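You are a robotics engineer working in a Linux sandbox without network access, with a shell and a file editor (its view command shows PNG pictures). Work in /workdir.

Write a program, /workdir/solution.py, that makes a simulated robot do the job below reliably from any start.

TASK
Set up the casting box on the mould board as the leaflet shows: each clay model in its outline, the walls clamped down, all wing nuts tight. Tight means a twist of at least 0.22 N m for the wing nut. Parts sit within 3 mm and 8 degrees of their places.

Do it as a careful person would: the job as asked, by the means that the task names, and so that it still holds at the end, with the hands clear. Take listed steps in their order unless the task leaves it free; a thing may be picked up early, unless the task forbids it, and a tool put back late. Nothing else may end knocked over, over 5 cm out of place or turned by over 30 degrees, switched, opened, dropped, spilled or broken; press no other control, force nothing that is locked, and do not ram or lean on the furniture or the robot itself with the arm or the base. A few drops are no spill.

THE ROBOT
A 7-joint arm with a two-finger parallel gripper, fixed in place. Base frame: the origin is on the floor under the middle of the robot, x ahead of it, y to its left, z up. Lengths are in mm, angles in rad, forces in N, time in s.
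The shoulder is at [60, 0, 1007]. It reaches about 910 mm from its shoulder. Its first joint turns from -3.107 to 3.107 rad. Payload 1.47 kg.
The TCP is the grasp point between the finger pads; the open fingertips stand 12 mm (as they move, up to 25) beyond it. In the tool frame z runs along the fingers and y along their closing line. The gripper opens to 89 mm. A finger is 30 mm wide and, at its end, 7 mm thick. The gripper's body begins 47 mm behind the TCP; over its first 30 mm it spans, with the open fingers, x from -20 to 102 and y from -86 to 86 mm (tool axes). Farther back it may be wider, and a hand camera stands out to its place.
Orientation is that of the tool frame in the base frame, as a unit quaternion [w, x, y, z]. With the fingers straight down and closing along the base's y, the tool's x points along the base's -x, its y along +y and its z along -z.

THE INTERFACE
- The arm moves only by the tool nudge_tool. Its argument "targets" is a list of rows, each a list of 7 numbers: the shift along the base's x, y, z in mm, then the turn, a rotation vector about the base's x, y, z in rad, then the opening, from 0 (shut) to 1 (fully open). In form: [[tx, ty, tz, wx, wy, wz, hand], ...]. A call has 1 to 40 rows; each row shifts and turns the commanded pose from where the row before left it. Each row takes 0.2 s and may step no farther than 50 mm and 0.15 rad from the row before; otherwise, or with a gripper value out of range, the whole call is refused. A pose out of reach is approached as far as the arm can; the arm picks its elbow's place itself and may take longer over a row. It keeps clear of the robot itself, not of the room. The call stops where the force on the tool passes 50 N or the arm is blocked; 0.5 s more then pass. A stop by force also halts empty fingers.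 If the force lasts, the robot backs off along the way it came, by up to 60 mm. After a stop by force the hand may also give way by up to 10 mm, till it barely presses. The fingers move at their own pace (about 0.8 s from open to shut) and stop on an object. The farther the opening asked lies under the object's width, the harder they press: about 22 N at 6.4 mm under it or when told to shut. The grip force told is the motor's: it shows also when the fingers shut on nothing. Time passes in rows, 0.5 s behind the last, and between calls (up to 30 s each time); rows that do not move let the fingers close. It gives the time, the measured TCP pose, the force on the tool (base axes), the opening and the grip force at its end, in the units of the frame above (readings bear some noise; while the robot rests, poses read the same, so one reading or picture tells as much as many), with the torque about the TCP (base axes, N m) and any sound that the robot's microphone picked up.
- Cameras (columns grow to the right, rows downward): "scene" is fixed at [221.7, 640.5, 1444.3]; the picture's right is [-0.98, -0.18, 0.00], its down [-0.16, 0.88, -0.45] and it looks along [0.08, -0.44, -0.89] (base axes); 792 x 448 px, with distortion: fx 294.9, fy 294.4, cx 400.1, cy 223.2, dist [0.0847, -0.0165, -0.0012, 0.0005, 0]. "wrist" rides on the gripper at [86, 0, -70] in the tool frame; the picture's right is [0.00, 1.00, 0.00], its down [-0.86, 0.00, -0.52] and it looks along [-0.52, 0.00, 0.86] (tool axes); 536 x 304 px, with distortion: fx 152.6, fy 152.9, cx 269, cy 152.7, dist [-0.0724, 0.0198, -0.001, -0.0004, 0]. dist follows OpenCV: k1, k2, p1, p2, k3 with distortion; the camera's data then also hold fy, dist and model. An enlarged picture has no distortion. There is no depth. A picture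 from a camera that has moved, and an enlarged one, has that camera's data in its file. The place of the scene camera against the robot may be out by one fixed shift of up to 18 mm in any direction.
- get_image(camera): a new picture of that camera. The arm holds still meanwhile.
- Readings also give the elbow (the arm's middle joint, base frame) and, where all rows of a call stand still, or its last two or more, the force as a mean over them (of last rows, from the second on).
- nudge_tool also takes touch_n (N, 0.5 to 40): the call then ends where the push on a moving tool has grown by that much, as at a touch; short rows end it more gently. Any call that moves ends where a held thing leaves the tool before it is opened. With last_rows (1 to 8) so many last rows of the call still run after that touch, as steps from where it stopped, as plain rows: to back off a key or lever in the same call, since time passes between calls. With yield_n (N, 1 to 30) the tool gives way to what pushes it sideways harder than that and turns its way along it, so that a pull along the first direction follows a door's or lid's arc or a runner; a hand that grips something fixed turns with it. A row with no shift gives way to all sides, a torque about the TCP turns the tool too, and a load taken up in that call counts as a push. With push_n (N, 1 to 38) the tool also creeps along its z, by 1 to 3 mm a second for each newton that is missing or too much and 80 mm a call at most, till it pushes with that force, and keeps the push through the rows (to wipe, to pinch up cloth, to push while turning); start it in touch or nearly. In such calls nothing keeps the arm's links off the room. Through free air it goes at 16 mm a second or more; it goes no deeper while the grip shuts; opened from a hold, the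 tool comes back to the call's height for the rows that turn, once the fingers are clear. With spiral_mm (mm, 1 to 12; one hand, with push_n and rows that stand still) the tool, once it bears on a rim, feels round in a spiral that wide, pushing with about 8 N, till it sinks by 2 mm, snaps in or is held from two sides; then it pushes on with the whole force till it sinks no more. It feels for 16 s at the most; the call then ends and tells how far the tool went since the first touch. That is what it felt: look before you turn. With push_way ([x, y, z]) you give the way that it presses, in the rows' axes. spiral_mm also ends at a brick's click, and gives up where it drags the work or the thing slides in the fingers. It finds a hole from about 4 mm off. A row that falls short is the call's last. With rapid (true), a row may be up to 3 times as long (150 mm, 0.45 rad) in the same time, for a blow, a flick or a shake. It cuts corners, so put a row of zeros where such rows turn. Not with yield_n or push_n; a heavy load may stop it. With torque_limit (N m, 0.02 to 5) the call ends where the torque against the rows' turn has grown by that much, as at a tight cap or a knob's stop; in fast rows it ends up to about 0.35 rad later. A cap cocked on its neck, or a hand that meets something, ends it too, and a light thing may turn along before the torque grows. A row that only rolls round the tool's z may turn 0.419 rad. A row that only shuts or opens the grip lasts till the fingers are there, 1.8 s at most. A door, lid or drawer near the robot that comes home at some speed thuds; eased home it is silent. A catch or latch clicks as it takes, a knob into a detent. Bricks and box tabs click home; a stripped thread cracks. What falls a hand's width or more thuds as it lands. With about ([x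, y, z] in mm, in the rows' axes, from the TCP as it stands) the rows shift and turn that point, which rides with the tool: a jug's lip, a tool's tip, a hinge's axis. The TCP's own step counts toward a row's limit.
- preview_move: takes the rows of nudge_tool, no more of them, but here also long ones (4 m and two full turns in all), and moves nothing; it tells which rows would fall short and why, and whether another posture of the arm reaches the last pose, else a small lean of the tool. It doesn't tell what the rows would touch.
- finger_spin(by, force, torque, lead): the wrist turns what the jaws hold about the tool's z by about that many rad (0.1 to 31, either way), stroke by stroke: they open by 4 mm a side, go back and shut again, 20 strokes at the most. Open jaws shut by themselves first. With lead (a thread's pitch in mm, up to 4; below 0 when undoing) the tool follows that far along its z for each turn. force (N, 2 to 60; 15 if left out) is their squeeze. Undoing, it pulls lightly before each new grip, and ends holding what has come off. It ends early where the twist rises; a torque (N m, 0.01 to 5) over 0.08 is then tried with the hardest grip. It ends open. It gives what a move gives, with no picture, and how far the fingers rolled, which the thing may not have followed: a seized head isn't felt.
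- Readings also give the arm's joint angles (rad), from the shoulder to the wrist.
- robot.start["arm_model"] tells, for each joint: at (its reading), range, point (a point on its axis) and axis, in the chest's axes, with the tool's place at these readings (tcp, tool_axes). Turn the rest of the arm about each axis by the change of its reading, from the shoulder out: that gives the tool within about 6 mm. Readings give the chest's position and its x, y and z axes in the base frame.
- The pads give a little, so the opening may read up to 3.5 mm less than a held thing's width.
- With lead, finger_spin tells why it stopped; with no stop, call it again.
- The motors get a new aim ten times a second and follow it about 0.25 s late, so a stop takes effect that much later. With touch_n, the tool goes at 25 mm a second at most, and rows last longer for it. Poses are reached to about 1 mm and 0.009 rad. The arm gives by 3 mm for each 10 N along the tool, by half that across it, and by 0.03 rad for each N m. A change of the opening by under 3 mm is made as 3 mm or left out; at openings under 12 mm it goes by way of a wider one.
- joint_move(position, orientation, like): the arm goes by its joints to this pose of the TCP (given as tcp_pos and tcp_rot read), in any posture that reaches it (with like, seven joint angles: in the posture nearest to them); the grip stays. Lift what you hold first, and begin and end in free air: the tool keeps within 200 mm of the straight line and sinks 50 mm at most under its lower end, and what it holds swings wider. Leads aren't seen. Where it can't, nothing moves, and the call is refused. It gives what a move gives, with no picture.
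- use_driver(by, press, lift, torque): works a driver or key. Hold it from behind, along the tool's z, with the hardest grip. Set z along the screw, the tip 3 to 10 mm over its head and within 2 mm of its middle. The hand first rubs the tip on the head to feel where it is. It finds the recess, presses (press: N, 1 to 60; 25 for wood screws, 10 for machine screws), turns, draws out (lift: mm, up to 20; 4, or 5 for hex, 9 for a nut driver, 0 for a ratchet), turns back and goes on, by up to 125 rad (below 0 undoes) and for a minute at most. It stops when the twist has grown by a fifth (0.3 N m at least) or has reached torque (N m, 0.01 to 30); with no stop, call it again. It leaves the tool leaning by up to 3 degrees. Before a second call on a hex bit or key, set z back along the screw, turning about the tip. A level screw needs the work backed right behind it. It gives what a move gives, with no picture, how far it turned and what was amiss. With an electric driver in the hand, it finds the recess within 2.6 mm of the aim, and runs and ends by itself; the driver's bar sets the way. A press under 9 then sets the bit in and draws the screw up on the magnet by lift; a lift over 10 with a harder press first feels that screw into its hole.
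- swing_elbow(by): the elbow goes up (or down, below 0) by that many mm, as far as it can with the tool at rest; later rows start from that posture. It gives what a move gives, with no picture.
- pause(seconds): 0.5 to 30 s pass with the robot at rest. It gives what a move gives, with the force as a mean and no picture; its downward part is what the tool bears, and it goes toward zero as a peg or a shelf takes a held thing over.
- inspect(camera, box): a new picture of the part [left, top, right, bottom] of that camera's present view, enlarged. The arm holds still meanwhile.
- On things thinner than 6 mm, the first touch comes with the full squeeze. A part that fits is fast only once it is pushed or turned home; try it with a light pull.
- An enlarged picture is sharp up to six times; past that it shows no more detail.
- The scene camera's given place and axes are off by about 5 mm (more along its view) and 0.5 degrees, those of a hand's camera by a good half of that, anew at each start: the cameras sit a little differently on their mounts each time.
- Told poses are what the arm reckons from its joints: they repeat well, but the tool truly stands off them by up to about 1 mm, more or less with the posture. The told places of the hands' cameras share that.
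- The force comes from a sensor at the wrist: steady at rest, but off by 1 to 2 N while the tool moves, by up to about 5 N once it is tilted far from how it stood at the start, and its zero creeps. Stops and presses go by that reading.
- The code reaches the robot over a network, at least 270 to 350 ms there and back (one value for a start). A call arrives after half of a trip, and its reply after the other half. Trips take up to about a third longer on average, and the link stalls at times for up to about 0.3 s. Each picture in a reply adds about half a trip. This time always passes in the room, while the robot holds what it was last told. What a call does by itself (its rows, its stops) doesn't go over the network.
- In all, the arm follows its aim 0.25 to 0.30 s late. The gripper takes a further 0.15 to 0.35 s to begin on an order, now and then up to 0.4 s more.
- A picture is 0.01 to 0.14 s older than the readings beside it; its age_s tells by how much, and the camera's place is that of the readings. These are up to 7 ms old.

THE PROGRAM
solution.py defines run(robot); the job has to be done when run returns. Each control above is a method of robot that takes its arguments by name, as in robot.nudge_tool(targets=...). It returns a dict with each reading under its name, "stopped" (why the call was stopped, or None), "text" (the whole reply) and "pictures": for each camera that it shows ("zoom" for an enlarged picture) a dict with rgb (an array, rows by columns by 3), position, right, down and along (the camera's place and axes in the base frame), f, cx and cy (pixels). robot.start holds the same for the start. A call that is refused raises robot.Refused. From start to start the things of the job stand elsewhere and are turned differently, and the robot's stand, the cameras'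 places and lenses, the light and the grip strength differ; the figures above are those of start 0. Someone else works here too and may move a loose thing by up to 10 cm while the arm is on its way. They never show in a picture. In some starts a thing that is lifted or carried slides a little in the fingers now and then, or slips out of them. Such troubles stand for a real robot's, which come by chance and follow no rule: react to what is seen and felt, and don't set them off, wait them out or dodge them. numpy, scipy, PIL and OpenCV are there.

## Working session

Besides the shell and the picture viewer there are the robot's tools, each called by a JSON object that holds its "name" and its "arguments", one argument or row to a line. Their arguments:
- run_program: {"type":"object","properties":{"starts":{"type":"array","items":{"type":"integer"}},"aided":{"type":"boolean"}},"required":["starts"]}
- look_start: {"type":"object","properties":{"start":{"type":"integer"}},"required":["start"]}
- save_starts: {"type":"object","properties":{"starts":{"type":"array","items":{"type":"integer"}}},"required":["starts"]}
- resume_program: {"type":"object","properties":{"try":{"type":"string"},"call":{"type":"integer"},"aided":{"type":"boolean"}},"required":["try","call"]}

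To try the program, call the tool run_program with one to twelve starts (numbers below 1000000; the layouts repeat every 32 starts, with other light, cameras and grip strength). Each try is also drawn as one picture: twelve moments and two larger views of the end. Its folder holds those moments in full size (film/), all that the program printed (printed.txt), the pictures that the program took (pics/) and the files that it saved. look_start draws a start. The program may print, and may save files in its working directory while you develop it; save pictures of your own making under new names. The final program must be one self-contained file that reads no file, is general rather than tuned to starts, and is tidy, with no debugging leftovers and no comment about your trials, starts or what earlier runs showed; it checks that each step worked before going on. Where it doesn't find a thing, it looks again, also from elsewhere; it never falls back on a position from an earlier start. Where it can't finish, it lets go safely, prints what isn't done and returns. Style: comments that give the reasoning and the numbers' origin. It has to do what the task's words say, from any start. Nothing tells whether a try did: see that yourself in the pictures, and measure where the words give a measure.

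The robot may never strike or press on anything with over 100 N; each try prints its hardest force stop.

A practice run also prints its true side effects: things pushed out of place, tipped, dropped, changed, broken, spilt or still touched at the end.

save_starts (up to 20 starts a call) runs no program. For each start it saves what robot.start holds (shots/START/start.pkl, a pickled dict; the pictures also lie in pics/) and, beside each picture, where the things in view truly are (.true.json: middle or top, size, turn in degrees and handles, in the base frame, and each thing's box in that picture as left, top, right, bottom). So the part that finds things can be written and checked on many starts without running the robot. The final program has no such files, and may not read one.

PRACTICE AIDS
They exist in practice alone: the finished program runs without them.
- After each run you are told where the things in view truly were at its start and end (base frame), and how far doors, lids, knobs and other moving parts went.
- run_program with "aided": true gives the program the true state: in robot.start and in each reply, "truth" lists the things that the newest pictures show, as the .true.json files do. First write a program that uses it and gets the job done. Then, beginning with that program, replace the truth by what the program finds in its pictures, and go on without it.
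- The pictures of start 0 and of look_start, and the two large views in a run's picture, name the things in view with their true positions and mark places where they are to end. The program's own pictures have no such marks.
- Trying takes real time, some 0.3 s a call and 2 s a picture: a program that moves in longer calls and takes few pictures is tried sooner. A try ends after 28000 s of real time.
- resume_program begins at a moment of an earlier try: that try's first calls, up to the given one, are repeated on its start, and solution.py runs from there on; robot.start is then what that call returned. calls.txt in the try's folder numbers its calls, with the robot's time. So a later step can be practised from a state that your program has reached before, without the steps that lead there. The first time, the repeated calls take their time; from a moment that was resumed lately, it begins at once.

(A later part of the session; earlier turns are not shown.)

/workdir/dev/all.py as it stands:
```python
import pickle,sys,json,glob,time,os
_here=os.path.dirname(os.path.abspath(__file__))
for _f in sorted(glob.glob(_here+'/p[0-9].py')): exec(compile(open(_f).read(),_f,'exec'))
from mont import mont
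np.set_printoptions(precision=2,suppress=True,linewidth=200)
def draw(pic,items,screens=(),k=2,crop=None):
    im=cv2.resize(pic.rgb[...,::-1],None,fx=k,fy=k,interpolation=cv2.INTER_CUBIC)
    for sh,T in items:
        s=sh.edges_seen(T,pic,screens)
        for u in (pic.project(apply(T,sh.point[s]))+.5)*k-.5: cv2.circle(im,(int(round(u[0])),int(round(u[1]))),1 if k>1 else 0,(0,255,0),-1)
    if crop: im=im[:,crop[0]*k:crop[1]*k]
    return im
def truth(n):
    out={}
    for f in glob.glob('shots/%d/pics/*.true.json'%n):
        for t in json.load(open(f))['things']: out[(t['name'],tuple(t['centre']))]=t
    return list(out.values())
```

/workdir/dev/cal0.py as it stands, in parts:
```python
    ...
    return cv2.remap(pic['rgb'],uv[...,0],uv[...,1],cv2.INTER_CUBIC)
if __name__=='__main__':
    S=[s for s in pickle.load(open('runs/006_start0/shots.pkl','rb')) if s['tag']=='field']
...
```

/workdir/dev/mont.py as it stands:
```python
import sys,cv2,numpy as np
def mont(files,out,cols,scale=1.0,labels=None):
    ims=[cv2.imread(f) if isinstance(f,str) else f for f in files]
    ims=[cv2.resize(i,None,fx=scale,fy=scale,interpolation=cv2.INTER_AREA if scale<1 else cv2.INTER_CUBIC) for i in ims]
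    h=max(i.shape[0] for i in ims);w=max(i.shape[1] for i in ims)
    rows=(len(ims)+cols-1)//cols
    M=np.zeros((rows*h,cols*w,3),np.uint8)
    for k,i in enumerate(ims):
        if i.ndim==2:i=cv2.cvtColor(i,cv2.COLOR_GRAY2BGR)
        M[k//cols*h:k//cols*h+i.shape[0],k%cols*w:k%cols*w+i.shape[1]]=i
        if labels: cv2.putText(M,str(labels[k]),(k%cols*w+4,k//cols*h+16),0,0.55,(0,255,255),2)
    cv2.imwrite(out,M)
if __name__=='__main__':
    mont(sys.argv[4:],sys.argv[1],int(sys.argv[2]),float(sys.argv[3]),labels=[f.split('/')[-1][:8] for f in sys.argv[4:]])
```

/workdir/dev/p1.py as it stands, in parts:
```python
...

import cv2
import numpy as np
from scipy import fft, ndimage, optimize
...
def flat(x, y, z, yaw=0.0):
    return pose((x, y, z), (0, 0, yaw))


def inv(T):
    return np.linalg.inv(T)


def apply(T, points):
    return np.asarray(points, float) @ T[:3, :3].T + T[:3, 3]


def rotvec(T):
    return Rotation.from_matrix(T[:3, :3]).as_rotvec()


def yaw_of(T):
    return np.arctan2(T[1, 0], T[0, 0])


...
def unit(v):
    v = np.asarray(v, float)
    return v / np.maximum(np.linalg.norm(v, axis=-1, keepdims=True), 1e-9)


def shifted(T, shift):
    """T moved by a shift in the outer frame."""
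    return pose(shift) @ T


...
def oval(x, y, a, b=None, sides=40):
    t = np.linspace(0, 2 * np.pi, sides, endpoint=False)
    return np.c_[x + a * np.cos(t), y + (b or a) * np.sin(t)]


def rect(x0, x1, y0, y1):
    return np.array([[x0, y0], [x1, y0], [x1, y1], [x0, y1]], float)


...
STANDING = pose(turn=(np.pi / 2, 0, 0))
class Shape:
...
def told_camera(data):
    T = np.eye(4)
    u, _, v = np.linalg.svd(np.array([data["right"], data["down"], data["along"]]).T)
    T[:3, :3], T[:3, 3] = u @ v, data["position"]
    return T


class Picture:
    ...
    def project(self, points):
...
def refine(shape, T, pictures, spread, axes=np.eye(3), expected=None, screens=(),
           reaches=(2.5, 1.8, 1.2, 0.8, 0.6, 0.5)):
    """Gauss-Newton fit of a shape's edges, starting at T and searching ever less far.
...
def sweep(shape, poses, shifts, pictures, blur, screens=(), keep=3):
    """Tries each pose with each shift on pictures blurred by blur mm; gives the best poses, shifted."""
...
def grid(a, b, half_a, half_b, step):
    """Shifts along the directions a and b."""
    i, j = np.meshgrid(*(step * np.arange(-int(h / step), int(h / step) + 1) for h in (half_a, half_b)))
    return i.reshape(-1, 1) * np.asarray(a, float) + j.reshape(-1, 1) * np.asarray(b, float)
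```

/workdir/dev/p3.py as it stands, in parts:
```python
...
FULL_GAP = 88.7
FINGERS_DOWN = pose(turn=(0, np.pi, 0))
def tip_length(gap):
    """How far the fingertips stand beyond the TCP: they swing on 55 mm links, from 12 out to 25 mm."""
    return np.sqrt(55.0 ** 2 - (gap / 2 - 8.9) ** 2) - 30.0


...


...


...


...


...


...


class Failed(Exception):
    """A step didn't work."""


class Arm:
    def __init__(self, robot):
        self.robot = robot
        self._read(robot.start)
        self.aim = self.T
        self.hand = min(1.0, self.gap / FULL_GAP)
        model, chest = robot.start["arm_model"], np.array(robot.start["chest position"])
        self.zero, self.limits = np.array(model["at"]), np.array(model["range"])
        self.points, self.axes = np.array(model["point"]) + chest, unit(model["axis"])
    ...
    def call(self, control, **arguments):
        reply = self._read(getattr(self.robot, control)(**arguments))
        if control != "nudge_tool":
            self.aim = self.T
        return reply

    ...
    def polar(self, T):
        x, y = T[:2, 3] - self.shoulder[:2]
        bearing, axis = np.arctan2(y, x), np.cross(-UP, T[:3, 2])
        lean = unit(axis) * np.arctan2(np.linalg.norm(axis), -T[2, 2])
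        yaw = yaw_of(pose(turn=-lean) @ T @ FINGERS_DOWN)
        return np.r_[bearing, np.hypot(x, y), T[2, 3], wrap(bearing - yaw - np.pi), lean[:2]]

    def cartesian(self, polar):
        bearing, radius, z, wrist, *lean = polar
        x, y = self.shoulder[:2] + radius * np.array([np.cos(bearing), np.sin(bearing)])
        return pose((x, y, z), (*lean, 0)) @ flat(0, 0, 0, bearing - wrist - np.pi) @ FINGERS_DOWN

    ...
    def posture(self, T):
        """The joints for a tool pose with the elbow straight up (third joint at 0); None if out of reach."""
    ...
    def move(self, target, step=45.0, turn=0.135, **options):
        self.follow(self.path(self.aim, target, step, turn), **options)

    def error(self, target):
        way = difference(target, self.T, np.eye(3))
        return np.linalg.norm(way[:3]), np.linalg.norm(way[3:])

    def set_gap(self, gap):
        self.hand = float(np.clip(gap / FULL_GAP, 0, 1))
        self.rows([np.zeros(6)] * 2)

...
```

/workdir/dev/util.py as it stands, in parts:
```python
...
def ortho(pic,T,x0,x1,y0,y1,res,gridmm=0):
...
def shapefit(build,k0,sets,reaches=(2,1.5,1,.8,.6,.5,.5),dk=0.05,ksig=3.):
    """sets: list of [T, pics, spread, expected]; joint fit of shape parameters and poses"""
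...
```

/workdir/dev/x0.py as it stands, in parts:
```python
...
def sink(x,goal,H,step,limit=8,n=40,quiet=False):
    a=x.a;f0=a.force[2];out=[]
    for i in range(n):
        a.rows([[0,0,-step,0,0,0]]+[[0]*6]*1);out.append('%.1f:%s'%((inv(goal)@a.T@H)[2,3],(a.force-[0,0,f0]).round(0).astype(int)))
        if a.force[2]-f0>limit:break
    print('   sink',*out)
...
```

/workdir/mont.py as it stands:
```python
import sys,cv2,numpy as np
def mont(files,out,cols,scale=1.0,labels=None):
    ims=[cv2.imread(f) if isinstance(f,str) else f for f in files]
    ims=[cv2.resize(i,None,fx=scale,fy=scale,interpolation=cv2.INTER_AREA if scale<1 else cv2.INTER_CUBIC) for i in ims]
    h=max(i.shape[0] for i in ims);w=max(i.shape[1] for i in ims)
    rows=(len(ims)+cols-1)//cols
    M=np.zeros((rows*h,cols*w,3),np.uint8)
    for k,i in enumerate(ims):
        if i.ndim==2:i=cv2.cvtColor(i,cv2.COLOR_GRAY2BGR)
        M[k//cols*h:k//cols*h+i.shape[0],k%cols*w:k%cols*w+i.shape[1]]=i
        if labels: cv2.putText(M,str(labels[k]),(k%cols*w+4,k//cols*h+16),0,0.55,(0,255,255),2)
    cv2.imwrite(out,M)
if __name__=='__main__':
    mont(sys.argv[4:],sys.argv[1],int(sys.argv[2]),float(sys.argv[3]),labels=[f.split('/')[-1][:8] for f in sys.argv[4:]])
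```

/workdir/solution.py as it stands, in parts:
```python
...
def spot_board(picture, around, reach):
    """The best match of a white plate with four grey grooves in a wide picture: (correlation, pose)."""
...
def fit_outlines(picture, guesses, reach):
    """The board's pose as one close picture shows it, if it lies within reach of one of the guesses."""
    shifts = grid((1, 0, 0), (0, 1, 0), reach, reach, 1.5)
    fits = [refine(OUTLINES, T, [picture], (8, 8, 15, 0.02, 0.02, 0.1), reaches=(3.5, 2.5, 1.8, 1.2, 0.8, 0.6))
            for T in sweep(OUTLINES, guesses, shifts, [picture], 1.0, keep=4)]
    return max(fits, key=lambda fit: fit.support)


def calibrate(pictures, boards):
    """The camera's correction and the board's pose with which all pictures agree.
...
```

```bash
cd /workdir && ls dev && python3 - <<'E'
s=open('dev/p3.py').read()
old=s[s.index("class Failed(Exception):"):s.index("class Arm:")]
new='''def box_points(x, y, z, step):
    """Points on the faces of a box, at most step apart."""
    axes = [np.linspace(a, b, int(abs(b - a) / step) + 2) for a, b in (x, y, z)]
    points = np.stack(np.meshgrid(*axes), -1).reshape(-1, 3)
    return points[(np.isclose(points, points.min(0)) | np.isclose(points, points.max(0))).any(1)]


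def finger_boxes(gap):
    """A finger is 32 mm wide, 7 mm thick over its last 18 mm and 12 mm thick above."""
    tip = tip_length(gap)
    return [((-16, 16), (side * gap / 2, side * (gap / 2 + thick)), (tip - top, tip - bottom))
            for side in (1, -1) for thick, bottom, top in ((7, 0, 18), (12, 18, 45))]


@functools.lru_cache(None)
def finger_shape(gap):
    return Shape([(rect(*x, *y), *z) for x, y, z in finger_boxes(gap)], step=20)


@functools.lru_cache(None)
def finger_points(gap):
    return np.vstack([box_points(*box, 3.0) for box in finger_boxes(gap)])


@functools.lru_cache(None)
def body_points(gap):
    """The rest of the hand in the tool frame, as measured in pictures of it."""
    tip = tip_length(gap)
    boxes = [((-22, 22), (-51, 51), (-90, -47)), ((-37, 37), (-51, 51), (-190, -90)),
             ((-57, -34), (-30, 30), (-120, -78)),    # the cable box
             ((69, 107), (-19, 19), (-103, -64)), ((37, 90), (-10, 10), (-150, -95))]    # camera and bracket
    boxes += [((-14, 14), (side * gap / 2, side * (gap / 2 + out)), (tip - 90, tip - above))    # the links
              for side in (1, -1) for out, above in ((20, 42), (31, 56), (42, 68))]
    return np.vstack([box_points(*box, 10.0) for box in boxes])


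# The last links, in the tool frame with the wrist at 0: the sixth joint lies 247 mm behind
# the TCP and 76 mm toward the robot.
WRIST_POINTS = np.vstack([box_points((-45, 45), (-45, 45), (-290, -190), 12.0),
                          box_points((-121, -45), (-75, 75), (-292, -202), 12.0)])


class Failed(Exception):
    """A step didn't work."""


'''
s=s.replace(old,new)
open('dev/p3.py','w').write(s)
s=open('dev/p1.py').read()
s=s.replace("import cv2\n","import functools\n\nimport cv2\n",1)
open('dev/p1.py','w').write(s)
E
cat > dev/p5.py <<'E'


# ---------------------------------------------------------------------------
# What stands on the table, as a map of heights.
# ---------------------------------------------------------------------------
class Heights:
    """The highest top within a margin of each square millimetre of the table."""
    HALF = 1000

    def __init__(self, things, table, centre, margin):
        self.corner = centre[:2] - self.HALF
        self.map = np.full((2 * self.HALF,) * 2, table, np.float32)
        prisms = [apply(T, corners) for shape, T in things for corners in shape.corners]
        for corners in sorted(prisms, key=lambda c: c[:, 2].max()):
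            hull = np.round(16 * cv2.convexHull((corners[:, :2] - self.corner).astype(np.float32))).astype(np.int32)
            top = float(max(table, corners[:, 2].max()))
            cv2.fillConvexPoly(self.map, hull, top, shift=4)
            cv2.polylines(self.map, [hull], True, top, int(2 * margin), shift=4)

    def at(self, points):
        x, y = np.round(points[..., :2] - self.corner).astype(int).clip(0, 2 * self.HALF - 1).T
        return self.map[y, x]

    def room(self, points):
        """How far the points could sink."""
        return (points[:, 2] - self.at(points)).min()
E
cat > dev/e6.py <<'E'
import pickle
np.set_printoptions(precision=2,suppress=True,linewidth=200)
SIGHT=np.array([-np.sin(0.17),0,np.cos(0.17)])
class J:
    def __init__(s,robot):
        s.robot=robot;s.arm=Arm(robot);s.lens=robot.start['pictures']['wrist'];s.mount=inv(s.arm.T)@told_camera(s.lens);s.correction=np.eye(4);s.shots=[]
    def look(s,points,tag=''):
        C=s.arm.T@s.mount
        lens=Picture({**s.lens,'position':C[:3,3],'right':C[:3,0],'down':C[:3,1],'along':C[:3,2]},s.correction)
        size=np.array(lens.rgb.shape[1::-1]);uv=lens.project(points).clip(0,size)
        half=size/2*np.clip(((uv.max(0)-uv.min(0)+4)/size).max(),1/6,1);c=np.clip((uv.min(0)+uv.max(0))/2,half,size-half)
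        d=s.robot.inspect(camera='wrist',box=[int(round(v)) for v in (*(c-half),*(c+half))])['pictures']['zoom']
        s.shots.append(dict(tag=tag,pic=d,T=s.arm.T,gap=s.arm.gap,q=s.arm.joints));return Picture(d,s.correction)
    def view(s,point,height,wrist=0,out=0,side=0):
        a=s.arm;b=a.polar(flat(*point)@FINGERS_DOWN);lean=out*np.array([np.sin(b[0]),-np.cos(b[0])])+side*np.array([np.cos(b[0]),np.sin(b[0])])
        T=a.cartesian([*b[:3],wrist,*lean]);ray=T[:3,:3]@SIGHT
        return shifted(T,-T[:3,:3]@s.mount[:3,3]+ray*height/ray[2])
def run(robot):
    j=J(robot);a=j.arm
    sc,B=max([spot_board(Picture(robot.start['pictures'][c],np.eye(4)),a.shoulder,800) for c in('scene','wrist')],key=lambda r:r[0]);print(sc,B[:3,3])
    a.set_gap(FULL_GAP)
    field=lambda B,m:apply(B,[(x*(84+m),y*(58+m),0) for x in(-1,1) for y in(-1,1)])
    T=j.view(B[:3,3],260,0,0.17);a.move(T);print(a.joints,a.error(T));a.call('swing_elbow',by=200);print(a.joints,a.error(T),a.text[-300:]);a.move(T)
    p=j.look(field(B,40),'first')
    f=fit_outlines(p,[B@flat(0,0,z,k+d) for k in(0,np.pi) for z in(-24,-12,0,12,24) for d in np.radians([-4,-2,0,2,4])],36);print(f.T[:3,3],yaw_of(f.T),f.support)
    B=flat(*f.T[:3,3],yaw_of(f.T));P=[p];F=[f.T]
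    for w,o,sd in ((2.3,0,0),(1.1,0,.3),(0,.5,0),(-1.1,0,-.3),(-2.3,0,0),(0,-.15,0)):
        T=j.view(B[:3,3],215,w,o,sd);a.move(T);print(T[:3,3],a.joints,np.array(a.error(T))*[1,1000])
        p=j.look(field(B,12),'cal');f=fit_outlines(p,[B@flat(0,0,z) for z in(-5,0,5)],15);print('  ',f.T[:3,3],f.support,f.count);P.append(p);F.append(f.T)
    c,B,r=calibrate(P,F);print('cal',c[:3,3],np.degrees(rotvec(c)),B[:3,3],np.degrees(yaw_of(B)),r);j.correction=c
    for x,y in ((0,250),(-400,250),(-400,-60),(0,-60),(400,-60),(400,250)):
        t=apply(B,(x,y,-18))
        for o in (.35,.45,.55,.65,.75,.85):
            T=j.view(t,320,0,o)
            if a.posture(T) is not None and a.posture(shifted(T,20*unit(np.r_[(t-a.shoulder)[:2],0]))) is not None:break
        else:
            T=j.view(t,320,0,0)
        a.move(T);print(x,y,o,T[:3,3],a.joints,np.array(a.error(T))*[1,1000],a.stopped)
        j.look(apply(B,[(x+u*215,y+v*170,-18) for u in(-1,1) for v in(-1,1)]),'tile')
    pickle.dump(dict(shots=j.shots,c=c,B=B),open('shots.pkl','wb'))
E
cat > mk.sh <<'E'
cd /workdir; cat dev/p[0-9].py ${1:+dev/$1.py} > solution.py; python3 -c "import solution"
E
sh mk.sh e6
```

```text
all.py
base.py
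boards.pkl
cal0.pkl
cal0.py
e1.py
e2.py
e3.py
e4.py
e5.py
mont.py
p1.py
p2.py
p3.py
p4.py
t10.py
t11.py
t12.py
t13.py
t2.py
t3.py
t4.py
t5.py
t6.py
t7.py
t8.py
t9.py
util.py
x0.py
```

{"name": "run_program", "arguments": {
  "starts": [0,4,14]
}}

```text
start 0: the program ran to its end; ended at 62 s after 29 calls; force stops 0; side effects: none; picture: runs/014_start0/film.png
truly, at the start (base frame, mm): owl model middle [584.0, 12.0, 749.0], turned 142.0 degrees; bear model middle [745.0, -110.0, 749.0], turned -47.0 degrees; pig model middle [723.0, -30.0, 748.0], turned -159.0 degrees; paw model middle [540.0, 106.0, 748.0], turned 149.0 degrees; heart model middle [720.0, 152.0, 748.0], turned 90.0 degrees; leaf model middle [812.0, 155.0, 748.0], turned 11.0 degrees; long mould wall middle [217.0, 506.0, 772.0], turned -22.0 degrees; short mould wall middle [183.0, 421.0, 772.0], turned -22.0 degrees; clamp bar middle [394.0, 695.0, 746.0], turned -40.0 degrees; long mould wall middle [234.0, 549.0, 772.0], turned -22.0 degrees; short mould wall middle [200.0, 464.0, 772.0], turned -22.0 degrees; clamp bar middle [328.0, 671.0, 746.0], turned -42.0 degrees; thick washer middle [601.0, 162.0, 744.0], turned -74.0 degrees; thick washer middle [631.0, -85.0, 744.0], turned 66.0 degrees; thick washer middle [663.0, 25.0, 744.0], turned -113.0 degrees; thick washer middle [816.0, 2.0, 744.0], turned -112.0 degrees
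truly, at the end (base frame, mm): owl model middle [584.0, 12.0, 749.0], turned 142.0 degrees; bear model middle [745.0, -110.0, 749.0], turned -47.0 degrees; pig model middle [723.0, -30.0, 748.0], turned -159.0 degrees; paw model middle [540.0, 106.0, 748.0], turned 149.0 degrees; heart model middle [720.0, 152.0, 748.0], turned 90.0 degrees; leaf model middle [812.0, 155.0, 748.0], turned 11.0 degrees; long mould wall middle [217.0, 506.0, 772.0], turned -22.0 degrees; short mould wall middle [183.0, 421.0, 772.0], turned -22.0 degrees; clamp bar middle [394.0, 695.0, 746.0], turned -40.0 degrees; long mould wall middle [234.0, 549.0, 772.0], turned -22.0 degrees; short mould wall middle [200.0, 464.0, 772.0], turned -22.0 degrees; clamp bar middle [328.0, 671.0, 746.0], turned -42.0 degrees; thick washer middle [601.0, 162.0, 744.0], turned -74.0 degrees; thick washer middle [631.0, -85.0, 744.0], turned 66.0 degrees; thick washer middle [663.0, 25.0, 744.0], turned -113.0 degrees; thick washer middle [816.0, 2.0, 744.0], turned -112.0 degrees
0.9208705425262451 [455.  309.9 758. ]
[ 0.77 -0.22 -0.1   2.41 -0.03  0.77  0.02] (np.float64(0.3514497750119825), np.float64(0.0012093225249256469))
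[ 0.77 -0.22 -0.1   2.41 -0.03  0.78  0.02] (np.float64(0.587000991942026), np.float64(0.0011997541447950472)) .05, -0.02, 0.01]
finger_gap: 88.7
grip_force: 0.1
joint angles: [0.768, -0.216, -0.101, 2.414, -0.03, 0.775, 0.021]
elbow: [55.1, -12.0, 1304.0]
out of reach, approached as far as the arm can: row 1
chest position: [-0.0, -0.1, 1006.9]
chest axes: [[1.0, 0.0, 0.0], [0.0, 1.0, 0.0], [0.0, 0.0, 1.0]]
[450.57 314.35 760.51] -0.7888217326313716 0.9765625
[452.91 364.49 906.41] [ 0.87  0.28 -0.13  1.86  0.04  1.    2.34] [0.74 4.58]
   [454.39 310.41 760.42] 0.978515625 512
[440.15 293.3  932.41] [ 0.59  0.1  -0.06  2.04  0.34  1.07  0.78] [0.55 3.56]
   [454.56 313.01 760.32] 0.982421875 512
[359.63 240.82 873.11] [ 0.64 -0.34  0.07  2.92  0.11  0.06 -0.08] [0.94 4.35]
   [449.97 313.29 760.77] 0.982421875 512
[428.24 308.76 932.47] [ 0.56  0.1   0.27  2.04 -0.37  1.08 -0.76] [0.82 5.18]
   [448.46 313.1  759.66] 0.978515625 512
[500.14 306.41 906.41] [ 0.3   0.29  0.33  1.87 -0.11  1.   -2.29] [0.52 6.04]
   [450.13 309.69 760.55] 0.9765625 512
[431.1  298.36 920.2 ] [ 0.53  0.18  0.16  1.93 -0.03  1.18  0.03] [0.89 5.14]
   [451.38 314.75 760.1 ] 0.984375 512
cal [ 1.77 -0.22  3.46] [0.1  0.14 0.18] [451.82 311.82 757.3 ] -45.30876365040023 0.17654724144160916
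0 250 0.35 [541.32 411.78 964.52] [ 0.62  0.32  0.1   1.76 -0.05  0.72  0.04] [0.56 4.05] None
-400 250 0.35 [307.76 662.91 964.52] [ 1.01  0.6   0.28  1.35 -0.21  0.86  0.12] [1.21 2.12] None
-400 -60 0.35 [113.94 438.46 964.52] [ 1.03 -0.34  0.41  2.48  0.23  0.63 -0.17] [0.73 2.  ] None
0 -60 0.35 [317.23 198.3  964.52] [ 0.59 -0.8   0.07  2.82  0.07  0.77 -0.05] [0.34 4.7 ] None
400 -60 0.35 [574.15 -12.28 964.52] [ 0.16 -0.07 -0.18  2.25 -0.02  0.61  0.01] [1.04 4.07] None
400 250 0.35 [797.75 176.   964.52] [ 0.26  0.83 -0.05  0.95  0.04  1.01 -0.01] [1.19 3.41] None

start 4: the program ran to its end; ended at 63 s after 29 calls; force stops 0; side effects: none; picture: runs/014_start4/film.png
truly, at the start (base frame, mm): owl model middle [258.0, -230.0, 749.0], turned 120.0 degrees; bear model middle [364.0, -260.0, 749.0], turned 51.0 degrees; pig model middle [461.0, -333.0, 748.0], turned 55.0 degrees; paw model middle [501.0, -207.0, 748.0], turned 30.0 degrees; heart model middle [617.0, -362.0, 748.0], turned -94.0 degrees; leaf model middle [227.0, -105.0, 748.0], turned -148.0 degrees; long mould wall middle [312.0, 352.0, 772.0], turned -89.0 degrees; short mould wall middle [220.0, 350.0, 772.0], turned -89.0 degrees; clamp bar middle [434.0, 390.0, 746.0], turned -101.0 degrees; long mould wall middle [358.0, 353.0, 772.0], turned -89.0 degrees; short mould wall middle [266.0, 351.0, 772.0], turned -89.0 degrees; clamp bar middle [564.0, 272.0, 746.0], turned -76.0 degrees; thick washer middle [622.0, 69.0, 744.0], turned -34.0 degrees; thick washer middle [599.0, -103.0, 744.0], turned 72.0 degrees; thick washer middle [374.0, -350.0, 744.0], turned -111.0 degrees; thick washer middle [633.0, -59.0, 744.0], turned -2.0 degrees
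truly, at the end (base frame, mm): owl model middle [258.0, -230.0, 749.0], turned 120.0 degrees; bear model middle [364.0, -260.0, 749.0], turned 51.0 degrees; pig model middle [461.0, -333.0, 748.0], turned 55.0 degrees; paw model middle [501.0, -207.0, 748.0], turned 30.0 degrees; heart model middle [617.0, -362.0, 748.0], turned -94.0 degrees; leaf model middle [227.0, -105.0, 748.0], turned -148.0 degrees; long mould wall middle [312.0, 352.0, 772.0], turned -89.0 degrees; short mould wall middle [220.0, 350.0, 772.0], turned -89.0 degrees; clamp bar middle [434.0, 390.0, 746.0], turned -101.0 degrees; long mould wall middle [358.0, 353.0, 772.0], turned -89.0 degrees; short mould wall middle [266.0, 351.0, 772.0], turned -89.0 degrees; clamp bar middle [564.0, 272.0, 746.0], turned -76.0 degrees; thick washer middle [622.0, 69.0, 744.0], turned -34.0 degrees; thick washer middle [599.0, -103.0, 744.0], turned 72.0 degrees; thick washer middle [374.0, -350.0, 744.0], turned -111.0 degrees; thick washer middle [633.0, -59.0, 744.0], turned -2.0 degrees
0.9111528396606445 [390.2  60.1 758. ]
[ 0.02 -0.93  0.15  2.88  0.16  1.02 -0.13] (np.float64(1.099282086529747), np.float64(0.005131172315975039))
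[ 0.02 -0.93  0.15  2.88  0.16  1.02 -0.13] (np.float64(1.1316026280424178), np.float64(0.0032894894306217536))  [-0.02, 0.02, 0.0]
finger_gap: 88.7
grip_force: 0.0
joint angles: [0.016, -0.932, 0.155, 2.885, 0.159, 1.018, -0.129]
elbow: [-144.0, 5.0, 1223.1]
out of reach, approached as far as the arm can: row 1
chest position: [0.2, 0.1, 1007.0]
chest axes: [[1.0, 0.0, 0.0], [0.0, 1.0, 0.0], [0.0, 0.0, 1.0]]
[390.65  49.2  759.83] -1.570929144457208 0.974609375
[417.95  91.44 905.23] [-0.65 -0.4   0.87  2.48  0.37  0.96  2.1 ] [1.1  5.69]
   [389.78  49.08 760.07] 0.98046875 512
[370.79  36.45 931.25] [-0.39 -0.48  0.28  2.58  0.46  1.15  0.59] [1.18 7.47]
   [390.41  48.22 759.35] 0.982421875 512
[275.17  31.64 871.95] [ 0.91 -2.02 -1.03  3.16 -1.26  1.67  0.91] [ 22.76 241.35]
   [390.29  49.53 759.98] 0.984375 512
[368.7   55.4  931.36] [ 1.91 -1.07 -1.11  2.33 -1.01  1.89  0.16] [ 23.06 239.89]
   [390.94  50.82 759.35] 0.9823529411764705 510
[429.56  17.34 905.23] [ 1.82 -1.49 -1.13  2.31 -1.29  1.9  -1.2 ] [ 22.5  237.38]
   [390.03  50.68 759.66] 0.9746835443037974 474
[365.61  45.08 919.04] [ 1.67 -1.1  -1.19  2.29 -0.77  1.66  0.96] [ 23.1  233.78]
   [391.18  49.48 759.21] 0.98046875 512
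cal [ 1.37 -1.19  1.54] [-0.23 -0.17 -0.59] [390.23  49.6  758.05] -89.52811224183846 0.20585880659580405
0 250 0.35 [524.43  40.97 964.77] [ 1.75 -1.09 -1.24  2.13 -1.12  1.34  0.95] [ 23.6 243. ] None
-400 250 0.35 [545.62 379.65 964.77] [ 2.81 -1.04 -1.57  1.55 -1.13  1.34  0.76] [ 22.59 233.69] None
-400 -60 0.35 [267.89 348.92 964.77] [ 2.41 -1.09 -1.09  2.36 -1.03  1.3   0.92] [ 22.83 234.51] None
0 -60 0.35 [215.89  27.95 964.77] [ 1.29 -1.84 -0.45  2.87 -0.69  1.88  1.1 ] [ 22.62 239.9 ] None
400 -60 0.35 [ 261.76 -259.38  964.77] [ 0.76 -1.73 -0.84  2.53 -1.25  1.93  1.25] [ 23.01 234.02] None
400 250 0.35 [ 543.48 -289.04  964.77] [ 1.57 -1.46 -1.16  1.76 -1.52  1.73  0.96] [ 23.33 238.53] None

start 14: the program ran to its end; ended at 60 s after 29 calls; force stops 0; side effects: none; picture: runs/014_start14/film.png
truly, at the start (base frame, mm): owl model middle [472.0, 108.0, 749.0], turned 15.0 degrees; bear model middle [647.0, 85.0, 749.0], turned 45.0 degrees; pig model middle [333.0, 171.0, 748.0], turned -20.0 degrees; paw model middle [843.0, 257.0, 748.0], turned 45.0 degrees; heart model middle [837.0, 150.0, 748.0], turned -89.0 degrees; leaf model middle [570.0, 54.0, 748.0], turned 53.0 degrees; long mould wall middle [130.0, 581.0, 772.0], turned -12.0 degrees; short mould wall middle [110.0, 491.0, 772.0], turned -12.0 degrees; clamp bar middle [413.0, 674.0, 746.0], turned 143.0 degrees; long mould wall middle [139.0, 626.0, 772.0], turned -12.0 degrees; short mould wall middle [120.0, 536.0, 772.0], turned -12.0 degrees; clamp bar middle [286.0, 670.0, 746.0], turned -57.0 degrees; thick washer middle [532.0, 482.0, 744.0], turned -49.0 degrees; thick washer middle [675.0, 393.0, 744.0], turned 121.0 degrees; thick washer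 middle [600.0, 155.0, 744.0], turned -104.0 degrees; thick washer middle [494.0, 170.0, 744.0], turned -129.0 degrees
truly, at the end (base frame, mm): owl model middle [472.0, 108.0, 749.0], turned 15.0 degrees; bear model middle [647.0, 85.0, 749.0], turned 45.0 degrees; pig model middle [333.0, 171.0, 748.0], turned -20.0 degrees; paw model middle [843.0, 257.0, 748.0], turned 45.0 degrees; heart model middle [837.0, 150.0, 748.0], turned -89.0 degrees; leaf model middle [570.0, 54.0, 748.0], turned 53.0 degrees; long mould wall middle [130.0, 581.0, 772.0], turned -12.0 degrees; short mould wall middle [110.0, 491.0, 772.0], turned -12.0 degrees; clamp bar middle [413.0, 674.0, 746.0], turned 143.0 degrees; long mould wall middle [139.0, 626.0, 772.0], turned -12.0 degrees; short mould wall middle [120.0, 536.0, 772.0], turned -12.0 degrees; clamp bar middle [286.0, 670.0, 746.0], turned -57.0 degrees; thick washer middle [532.0, 482.0, 744.0], turned -49.0 degrees; thick washer middle [675.0, 393.0, 744.0], turned 121.0 degrees; thick washer middle [600.0, 155.0, 744.0], turned -104.0 degrees; thick washer middle [494.0, 170.0, 744.0], turned -129.0 degrees
0.9019700288772583 [415.1 344.8 758. ]
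[ 0.71 -0.24  0.05  2.44  0.02  0.77 -0.02] (np.float64(1.253400279344914), np.float64(0.00261764761256027))
[ 0.71 -0.24  0.05  2.44  0.02  0.77 -0.02] (np.float64(1.0381439574668), np.float64(0.00261764761256027)) e: [0.0, -0.04, 0.02]
finger_gap: 88.9
grip_force: 0.1
joint angles: [0.714, -0.239, 0.051, 2.44, 0.024, 0.77, -0.023]
elbow: [44.0, -9.9, 1304.1]
out of reach, approached as far as the arm can: row 1
chest position: [0.1, -0.2, 1007.0]
chest axes: [[1.0, 0.0, 0.0], [0.0, 1.0, 0.0], [0.0, 0.0, 1.0]]
[417.32 345.93 758.  ] -0.7908115225313509 0.9765625
[414.62 395.99 903.58] [ 0.74  0.27  0.11  1.89 -0.03  0.99  2.4 ] [1.78 3.6 ]
   [415.22 347.02 758.26] 0.98046875 512
[408.71 323.65 929.51] [0.45 0.09 0.18 2.05 0.32 1.07 0.79] [1.67 5.69]
   [415.71 345.96 758.49] 0.98046875 512
[333.95 264.21 870.35] [ 0.67 -0.35  0.17  2.93  0.28  0.07 -0.2 ] [0.99 2.61]
   [417.72 345.71 758.22] 0.984375 512
[396.05 338.44 929.69] [ 0.49  0.1   0.44  2.04 -0.39  1.09 -0.74] [1.48 5.57]
   [417.85 346.85 758.46] 0.98046875 512
[467.37 343.   903.58] [ 0.24  0.3   0.5   1.89 -0.17  0.99 -2.25] [1.14 4.47]
   [416.69 348.35 758.15] 0.98046875 512
[399.7  327.92 917.36] [ 0.48  0.18  0.31  1.95 -0.06  1.18  0.04] [2.   3.22]
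   [417.27 346.06 758.34] 0.984375 512
cal [-0.9   1.12 -0.28] [ 0.25 -0.37  0.65] [416.51 347.   758.86] -46.057336517804316 0.2050313702737216
0 250 0.35 [513.62 439.08 965.79] [ 0.51  0.32  0.3   1.76 -0.15  0.73  0.1 ] [1.82 7.25] None
-400 250 0.35 [284.17 697.64 965.79] [ 1.    0.72  0.41  1.18 -0.34  0.95  0.17] [1.56 5.11] None
-400 -60 0.35 [ 89.44 477.36 965.79] [ 0.89 -0.23  0.6   2.36  0.23  0.63 -0.17] [2.03 1.69] None
0 -60 0.35 [290.62 223.75 965.79] [ 0.59 -0.83  0.18  2.81  0.2   0.8  -0.15] [1.69 4.63] None
400 -60 0.35 [534.77  13.23 965.79] [ 0.07 -0.2  -0.04  2.38 -0.02  0.61  0.01] [2.37 5.6 ] None
400 250 0.35 [762.57 199.89 965.79] [ 0.24  0.68  0.07  1.2  -0.06  0.91  0.04] [2.3  8.55] None
```

```bash
cd /workdir; python3 mont.py pics/m.png 3 1.0 $(ls runs/014_start0/pics/*.png | tail -6) $(ls runs/014_start14/pics/*.png | tail -6)
```

```text
(no output)
```

View /workdir/pics/m.png

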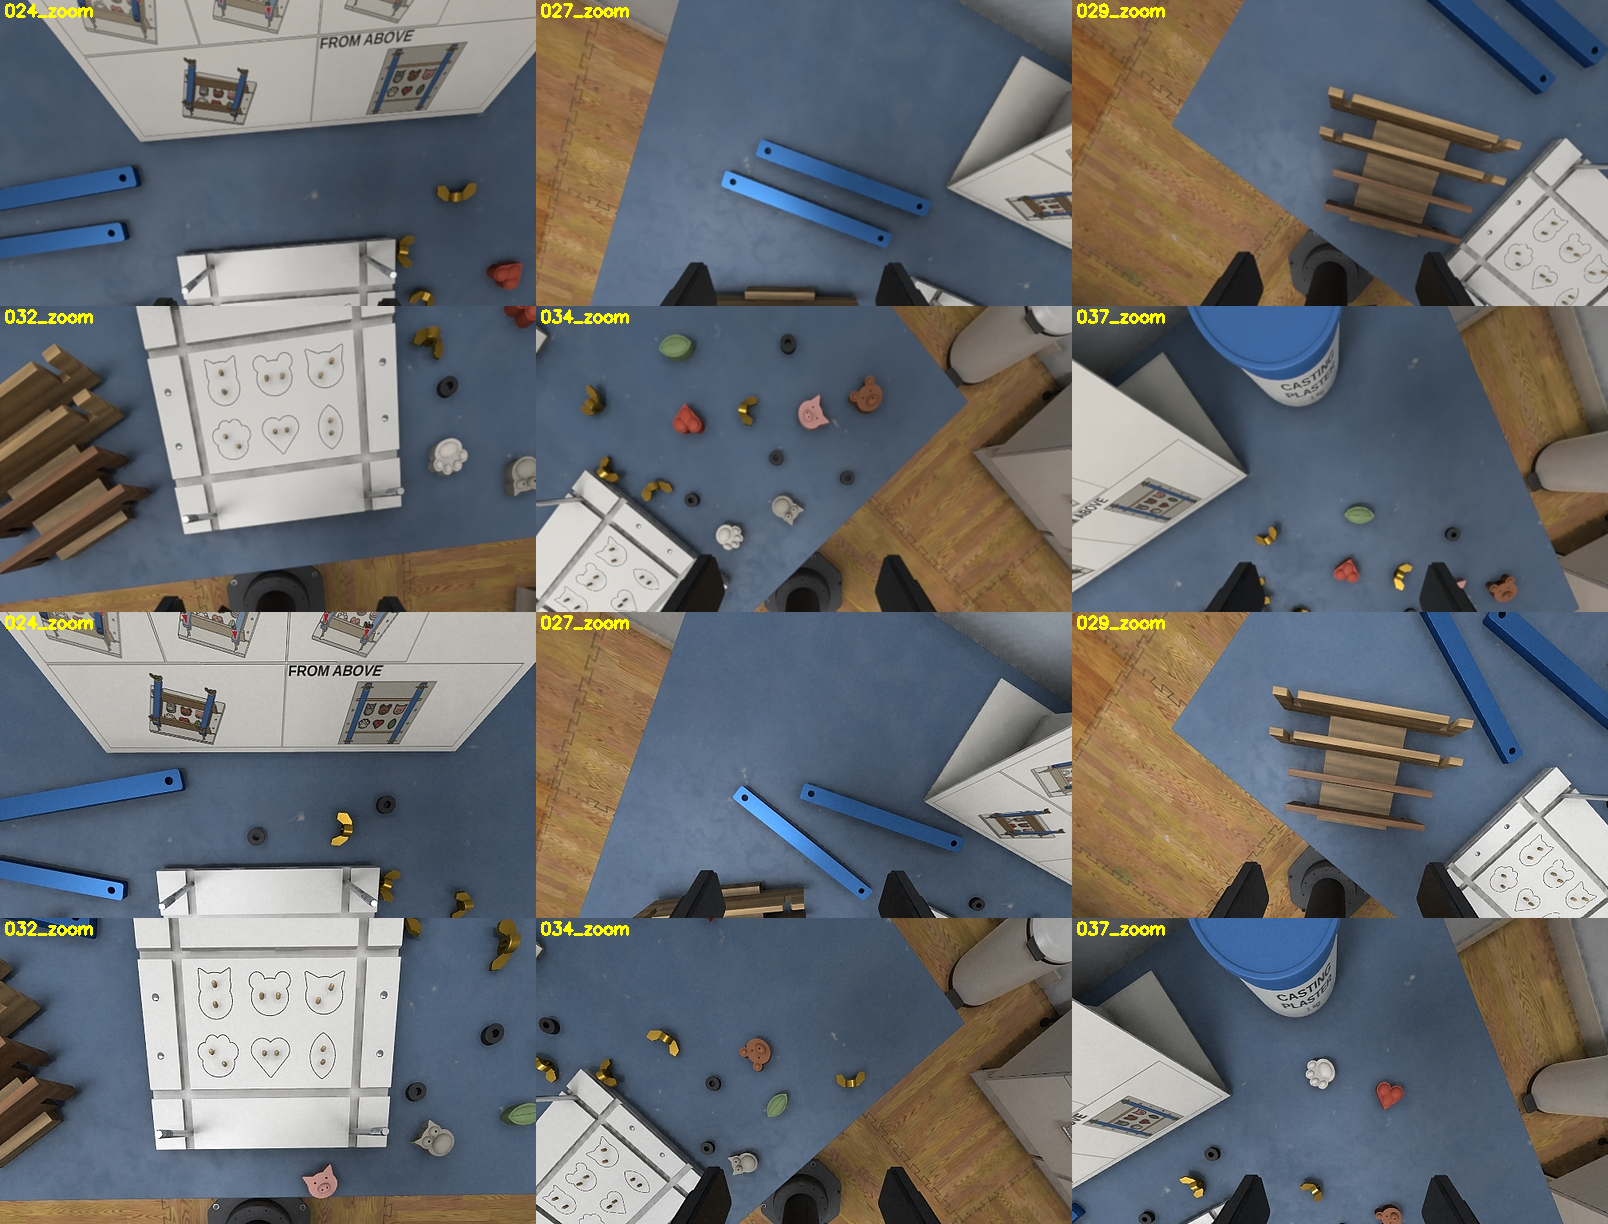

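```bash
cd /workdir && cat > dev/t14.py <<'E'
from all import *
import util
def load(run):
    D=pickle.load(open('runs/%s/shots.pkl'%run,'rb'));return [Picture(s['pic'],D['c']) for s in D['shots'] if s['tag']=='tile'],D['B'],D
if __name__=='__main__':
  ims=[]
  for n in(0,14,4):
    P,B,D=load('014_start%d'%n)
    for i in(0,1,5):
        ims.append(util.ortho(P[i],B@flat(0,0,-18),*[(-300,300,180,560),(-500,100,180,560),(100,700,180,560)][(0,1,5).index(i)],1.1,50))
  mont(ims,'pics/m.png',3)
E
python3 dev/t14.py
```

```text
(no output)
```

View /workdir/pics/m.png

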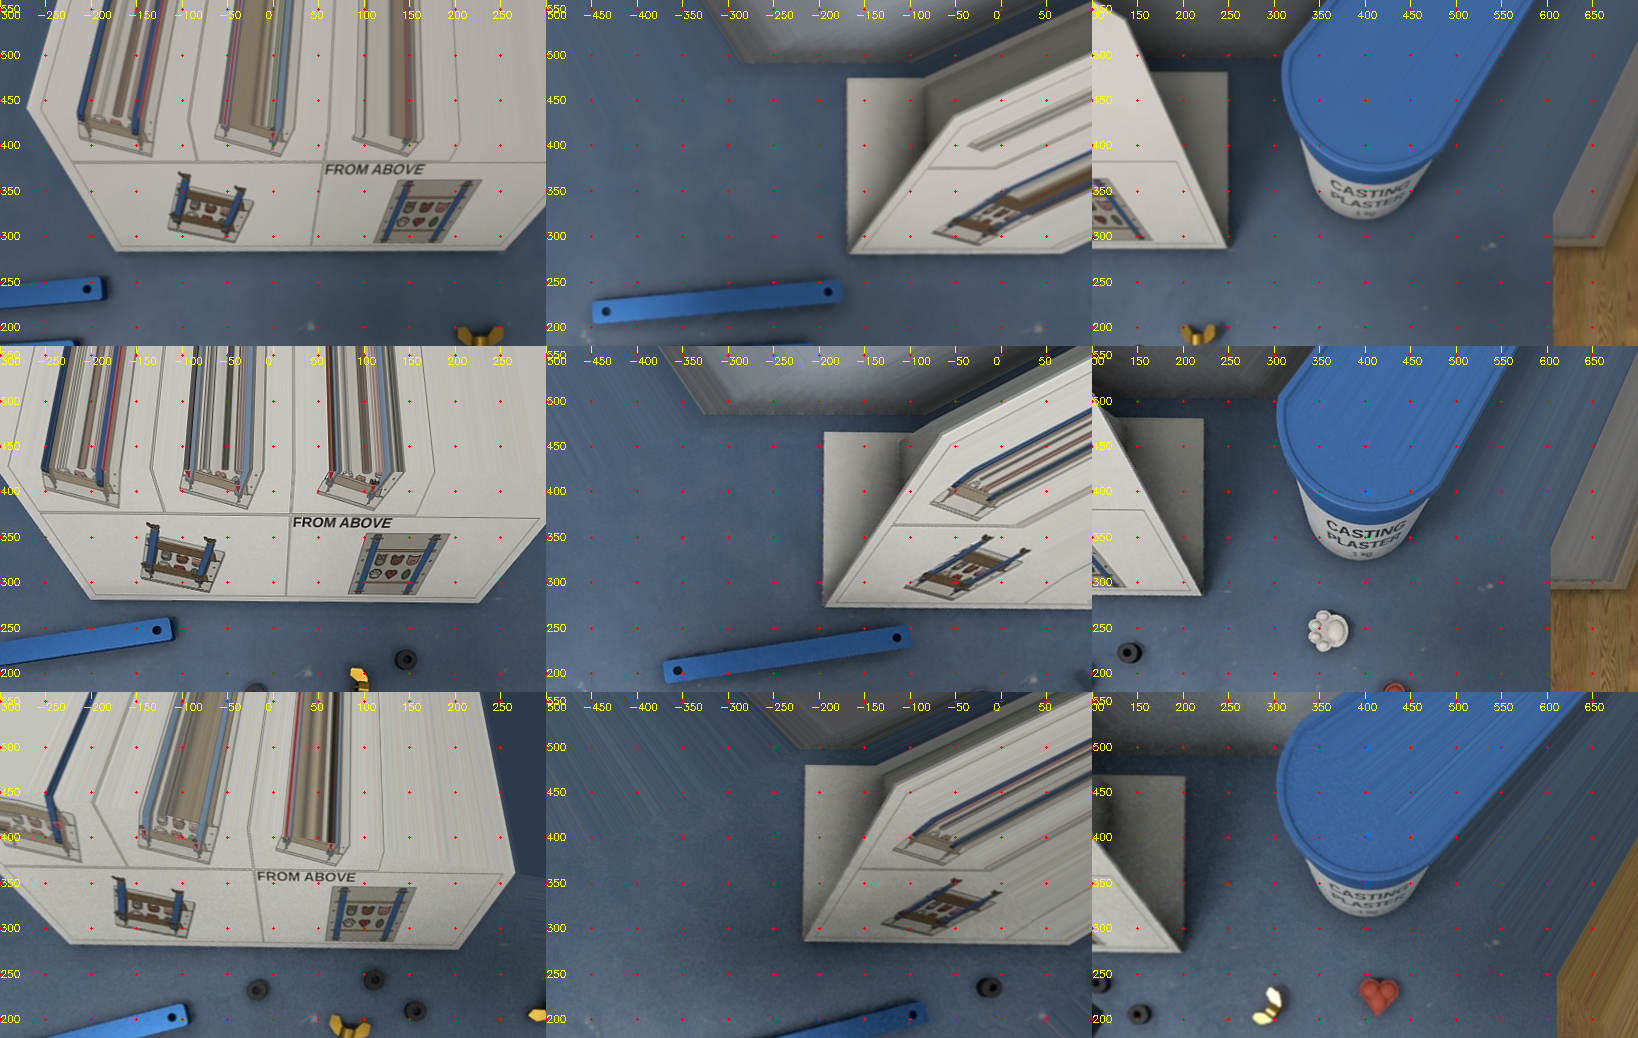

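```bash
cd /workdir && cat > dev/t15.py <<'E'
from all import *
import util
from t14 import load
ims=[];sets=[];ls=[]
for n,c,l in((0,(392,372),(40,380,.8)),(14,(397,378),(12,377,1)),(4,(390,365),(-8,376,-1.5))):
    P,B,D=load('014_start%d'%n);T=B@flat(*c,-18);sets.append([T,[P[5]],[9,9,.1,.001,.001,.001],T]);T=B@flat(l[0],l[1],-18,np.radians(l[2]));ls.append([T,[P[0],P[1],P[5]],[9,9,.1,.001,.001,.1],T])
tub=lambda k:Shape([(oval(0,0,k[0]),0,k[2]-k[3]),(oval(0,0,k[1]),k[2]-k[3],k[2])],step=3)
for h in range(70,170,10):
    sh=tub([53,56,h,12]);print(h,[round(refine(sh,s[0],s[1],s[2],reaches=(8,6,4,3,2,1.5,1)).support,2) for s in sets])
SIDE=flat(0,0,0,np.pi/2)@STANDING
leaf=lambda k:Shape([([(-k[1],0),(k[1],0),(0,k[2])],-k[0],k[0],SIDE)],step=4)
k=util.shapefit(leaf,[210,97,280],ls,reaches=(8,6,4,3,2,1.5,1,1),ksig=20)
for s in ls: ims.append(draw(s[1][1],[(leaf(k),s[0])],k=1))
for s in sets: ims.append(draw(s[1][0],[(tub([53,56,120,12]),s[0])],k=1))
mont(ims,'pics/m.png',3)
E
python3 dev/t15.py
```

```text
70 [np.float64(0.21), np.float64(0.28), np.float64(0.21)]
80 [np.float64(0.16), np.float64(0.26), np.float64(0.2)]
90 [np.float64(0.21), np.float64(0.15), np.float64(0.13)]
100 [np.float64(0.18), np.float64(0.12), np.float64(0.19)]
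110 [np.float64(0.24), np.float64(0.26), np.float64(0.24)]
120 [np.float64(0.29), np.float64(0.32), np.float64(0.32)]
130 [np.float64(0.22), np.float64(0.18), np.float64(0.23)]
140 [np.float64(0.13), np.float64(0.13), np.float64(0.2)]
150 [np.float64(0.13), np.float64(0.14), np.float64(0.19)]
160 [np.float64(0.17), np.float64(0.15), np.float64(0.2)]
k [209.    98.16 248.83] support 0.28 med 1.096
    [751.92 552.38 739.18] -45.0 0.0
    [698.18 599.79 740.94] -45.8 0.0
    [768.    60.79 740.08] -90.5 0.0
```

View /workdir/pics/m.png

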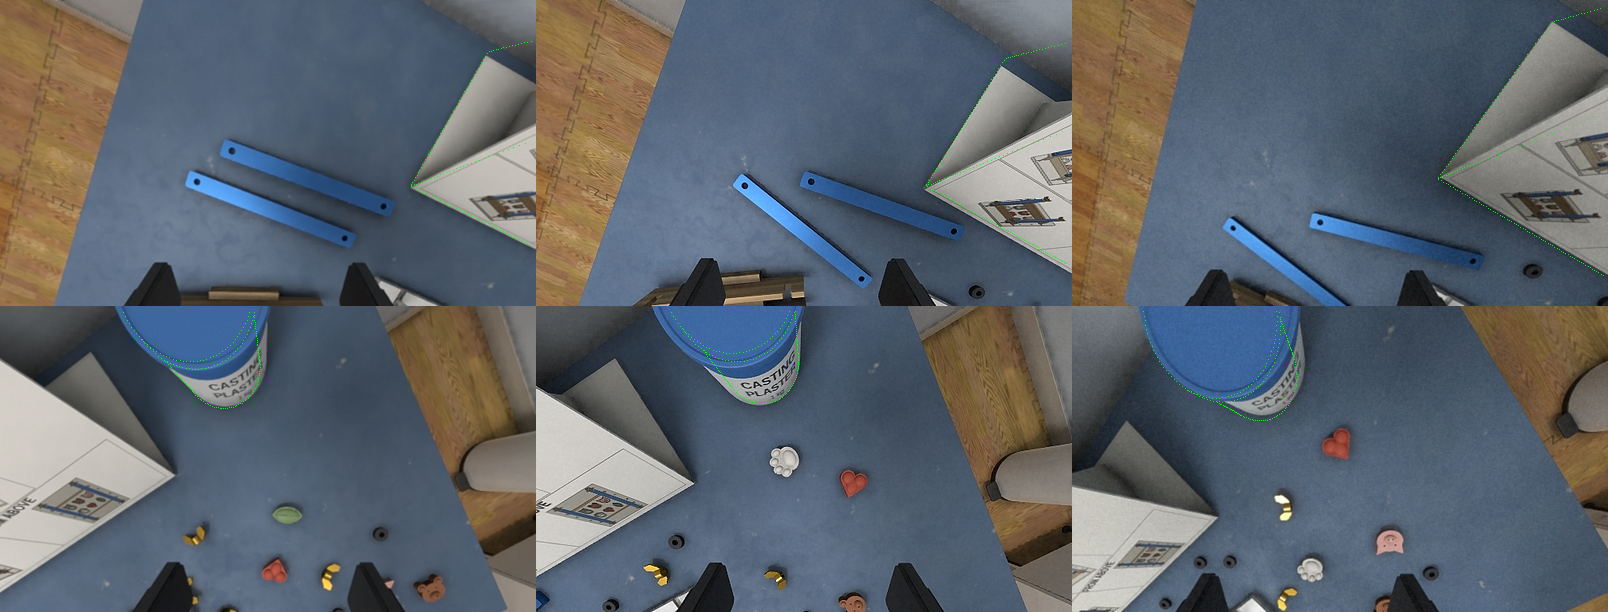

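```bash
cd /workdir && cat > dev/t15.py <<'E'
from all import *
import util
from t14 import load
ims=[];sets=[]
for n,c in((0,(398,375)),(14,(397,381)),(4,(392,368))):
    P,B,D=load('014_start%d'%n);T=B@flat(*c,-18);sets.append([T,[P[5]],[9,9,.1,.001,.001,.001],T])
tub=lambda k:Shape([(oval(0,0,k[0]),0,k[2]-k[3]),(oval(0,0,k[1]),k[2]-k[3],k[2])],step=3)
best=[]
for r in(56,60,64):
  for h in range(100,160,8):
    sh=tub([r,r+2,h,12]);f=[refine(sh,sweep(sh,[s[0]],grid((1,0,0),(0,1,0),20,20,2),s[1],2)[0],s[1],s[2],reaches=(3,2,1.5,1)) for s in sets];best.append((np.mean([g.support for g in f]),r,h,f))
best.sort(key=lambda b:-b[0]);print([b[:3] for b in best[:6]])
_,r,h,f=best[0]
for s,g in zip(sets,f):s[0]=g.T
k=util.shapefit(tub,[r,r+2,h,12],sets,reaches=(4,3,2,1.5,1,1),ksig=10)
for s in sets: ims.append(draw(s[1][0],[(tub(k),s[0])],k=1))
SIDE=flat(0,0,0,np.pi/2)@STANDING
leaf=lambda k:Shape([([(-k[1],0),(k[1],0),(0,k[2])],-k[0],k[0],SIDE)],step=4)
P,B,D=load('014_start0')
for i in(0,1,5):ims.append(draw(P[i],[(leaf([210,97,280]),B@flat(40,381,-18,.012))],k=1))
mont(ims,'pics/m.png',3)
E
python3 dev/t15.py
```

```text
[(np.float64(0.4836108145406058), 64, 108), (np.float64(0.3843056201503235), 60, 100), (np.float64(0.3393401215565553), 56, 116), (np.float64(0.31107269018359124), 60, 140), (np.float64(0.3058495504722886), 56, 108), (np.float64(0.3041111394052571), 64, 124)]
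k [ 62.    65.01 110.18  10.5 ] support 0.56 med 0.371
    [1003.79  296.31  739.29] -45.3 0.0
    [969.91 330.54 740.86] -46.1 0.0
    [ 768.86 -349.63  740.05] -89.5 0.1
```

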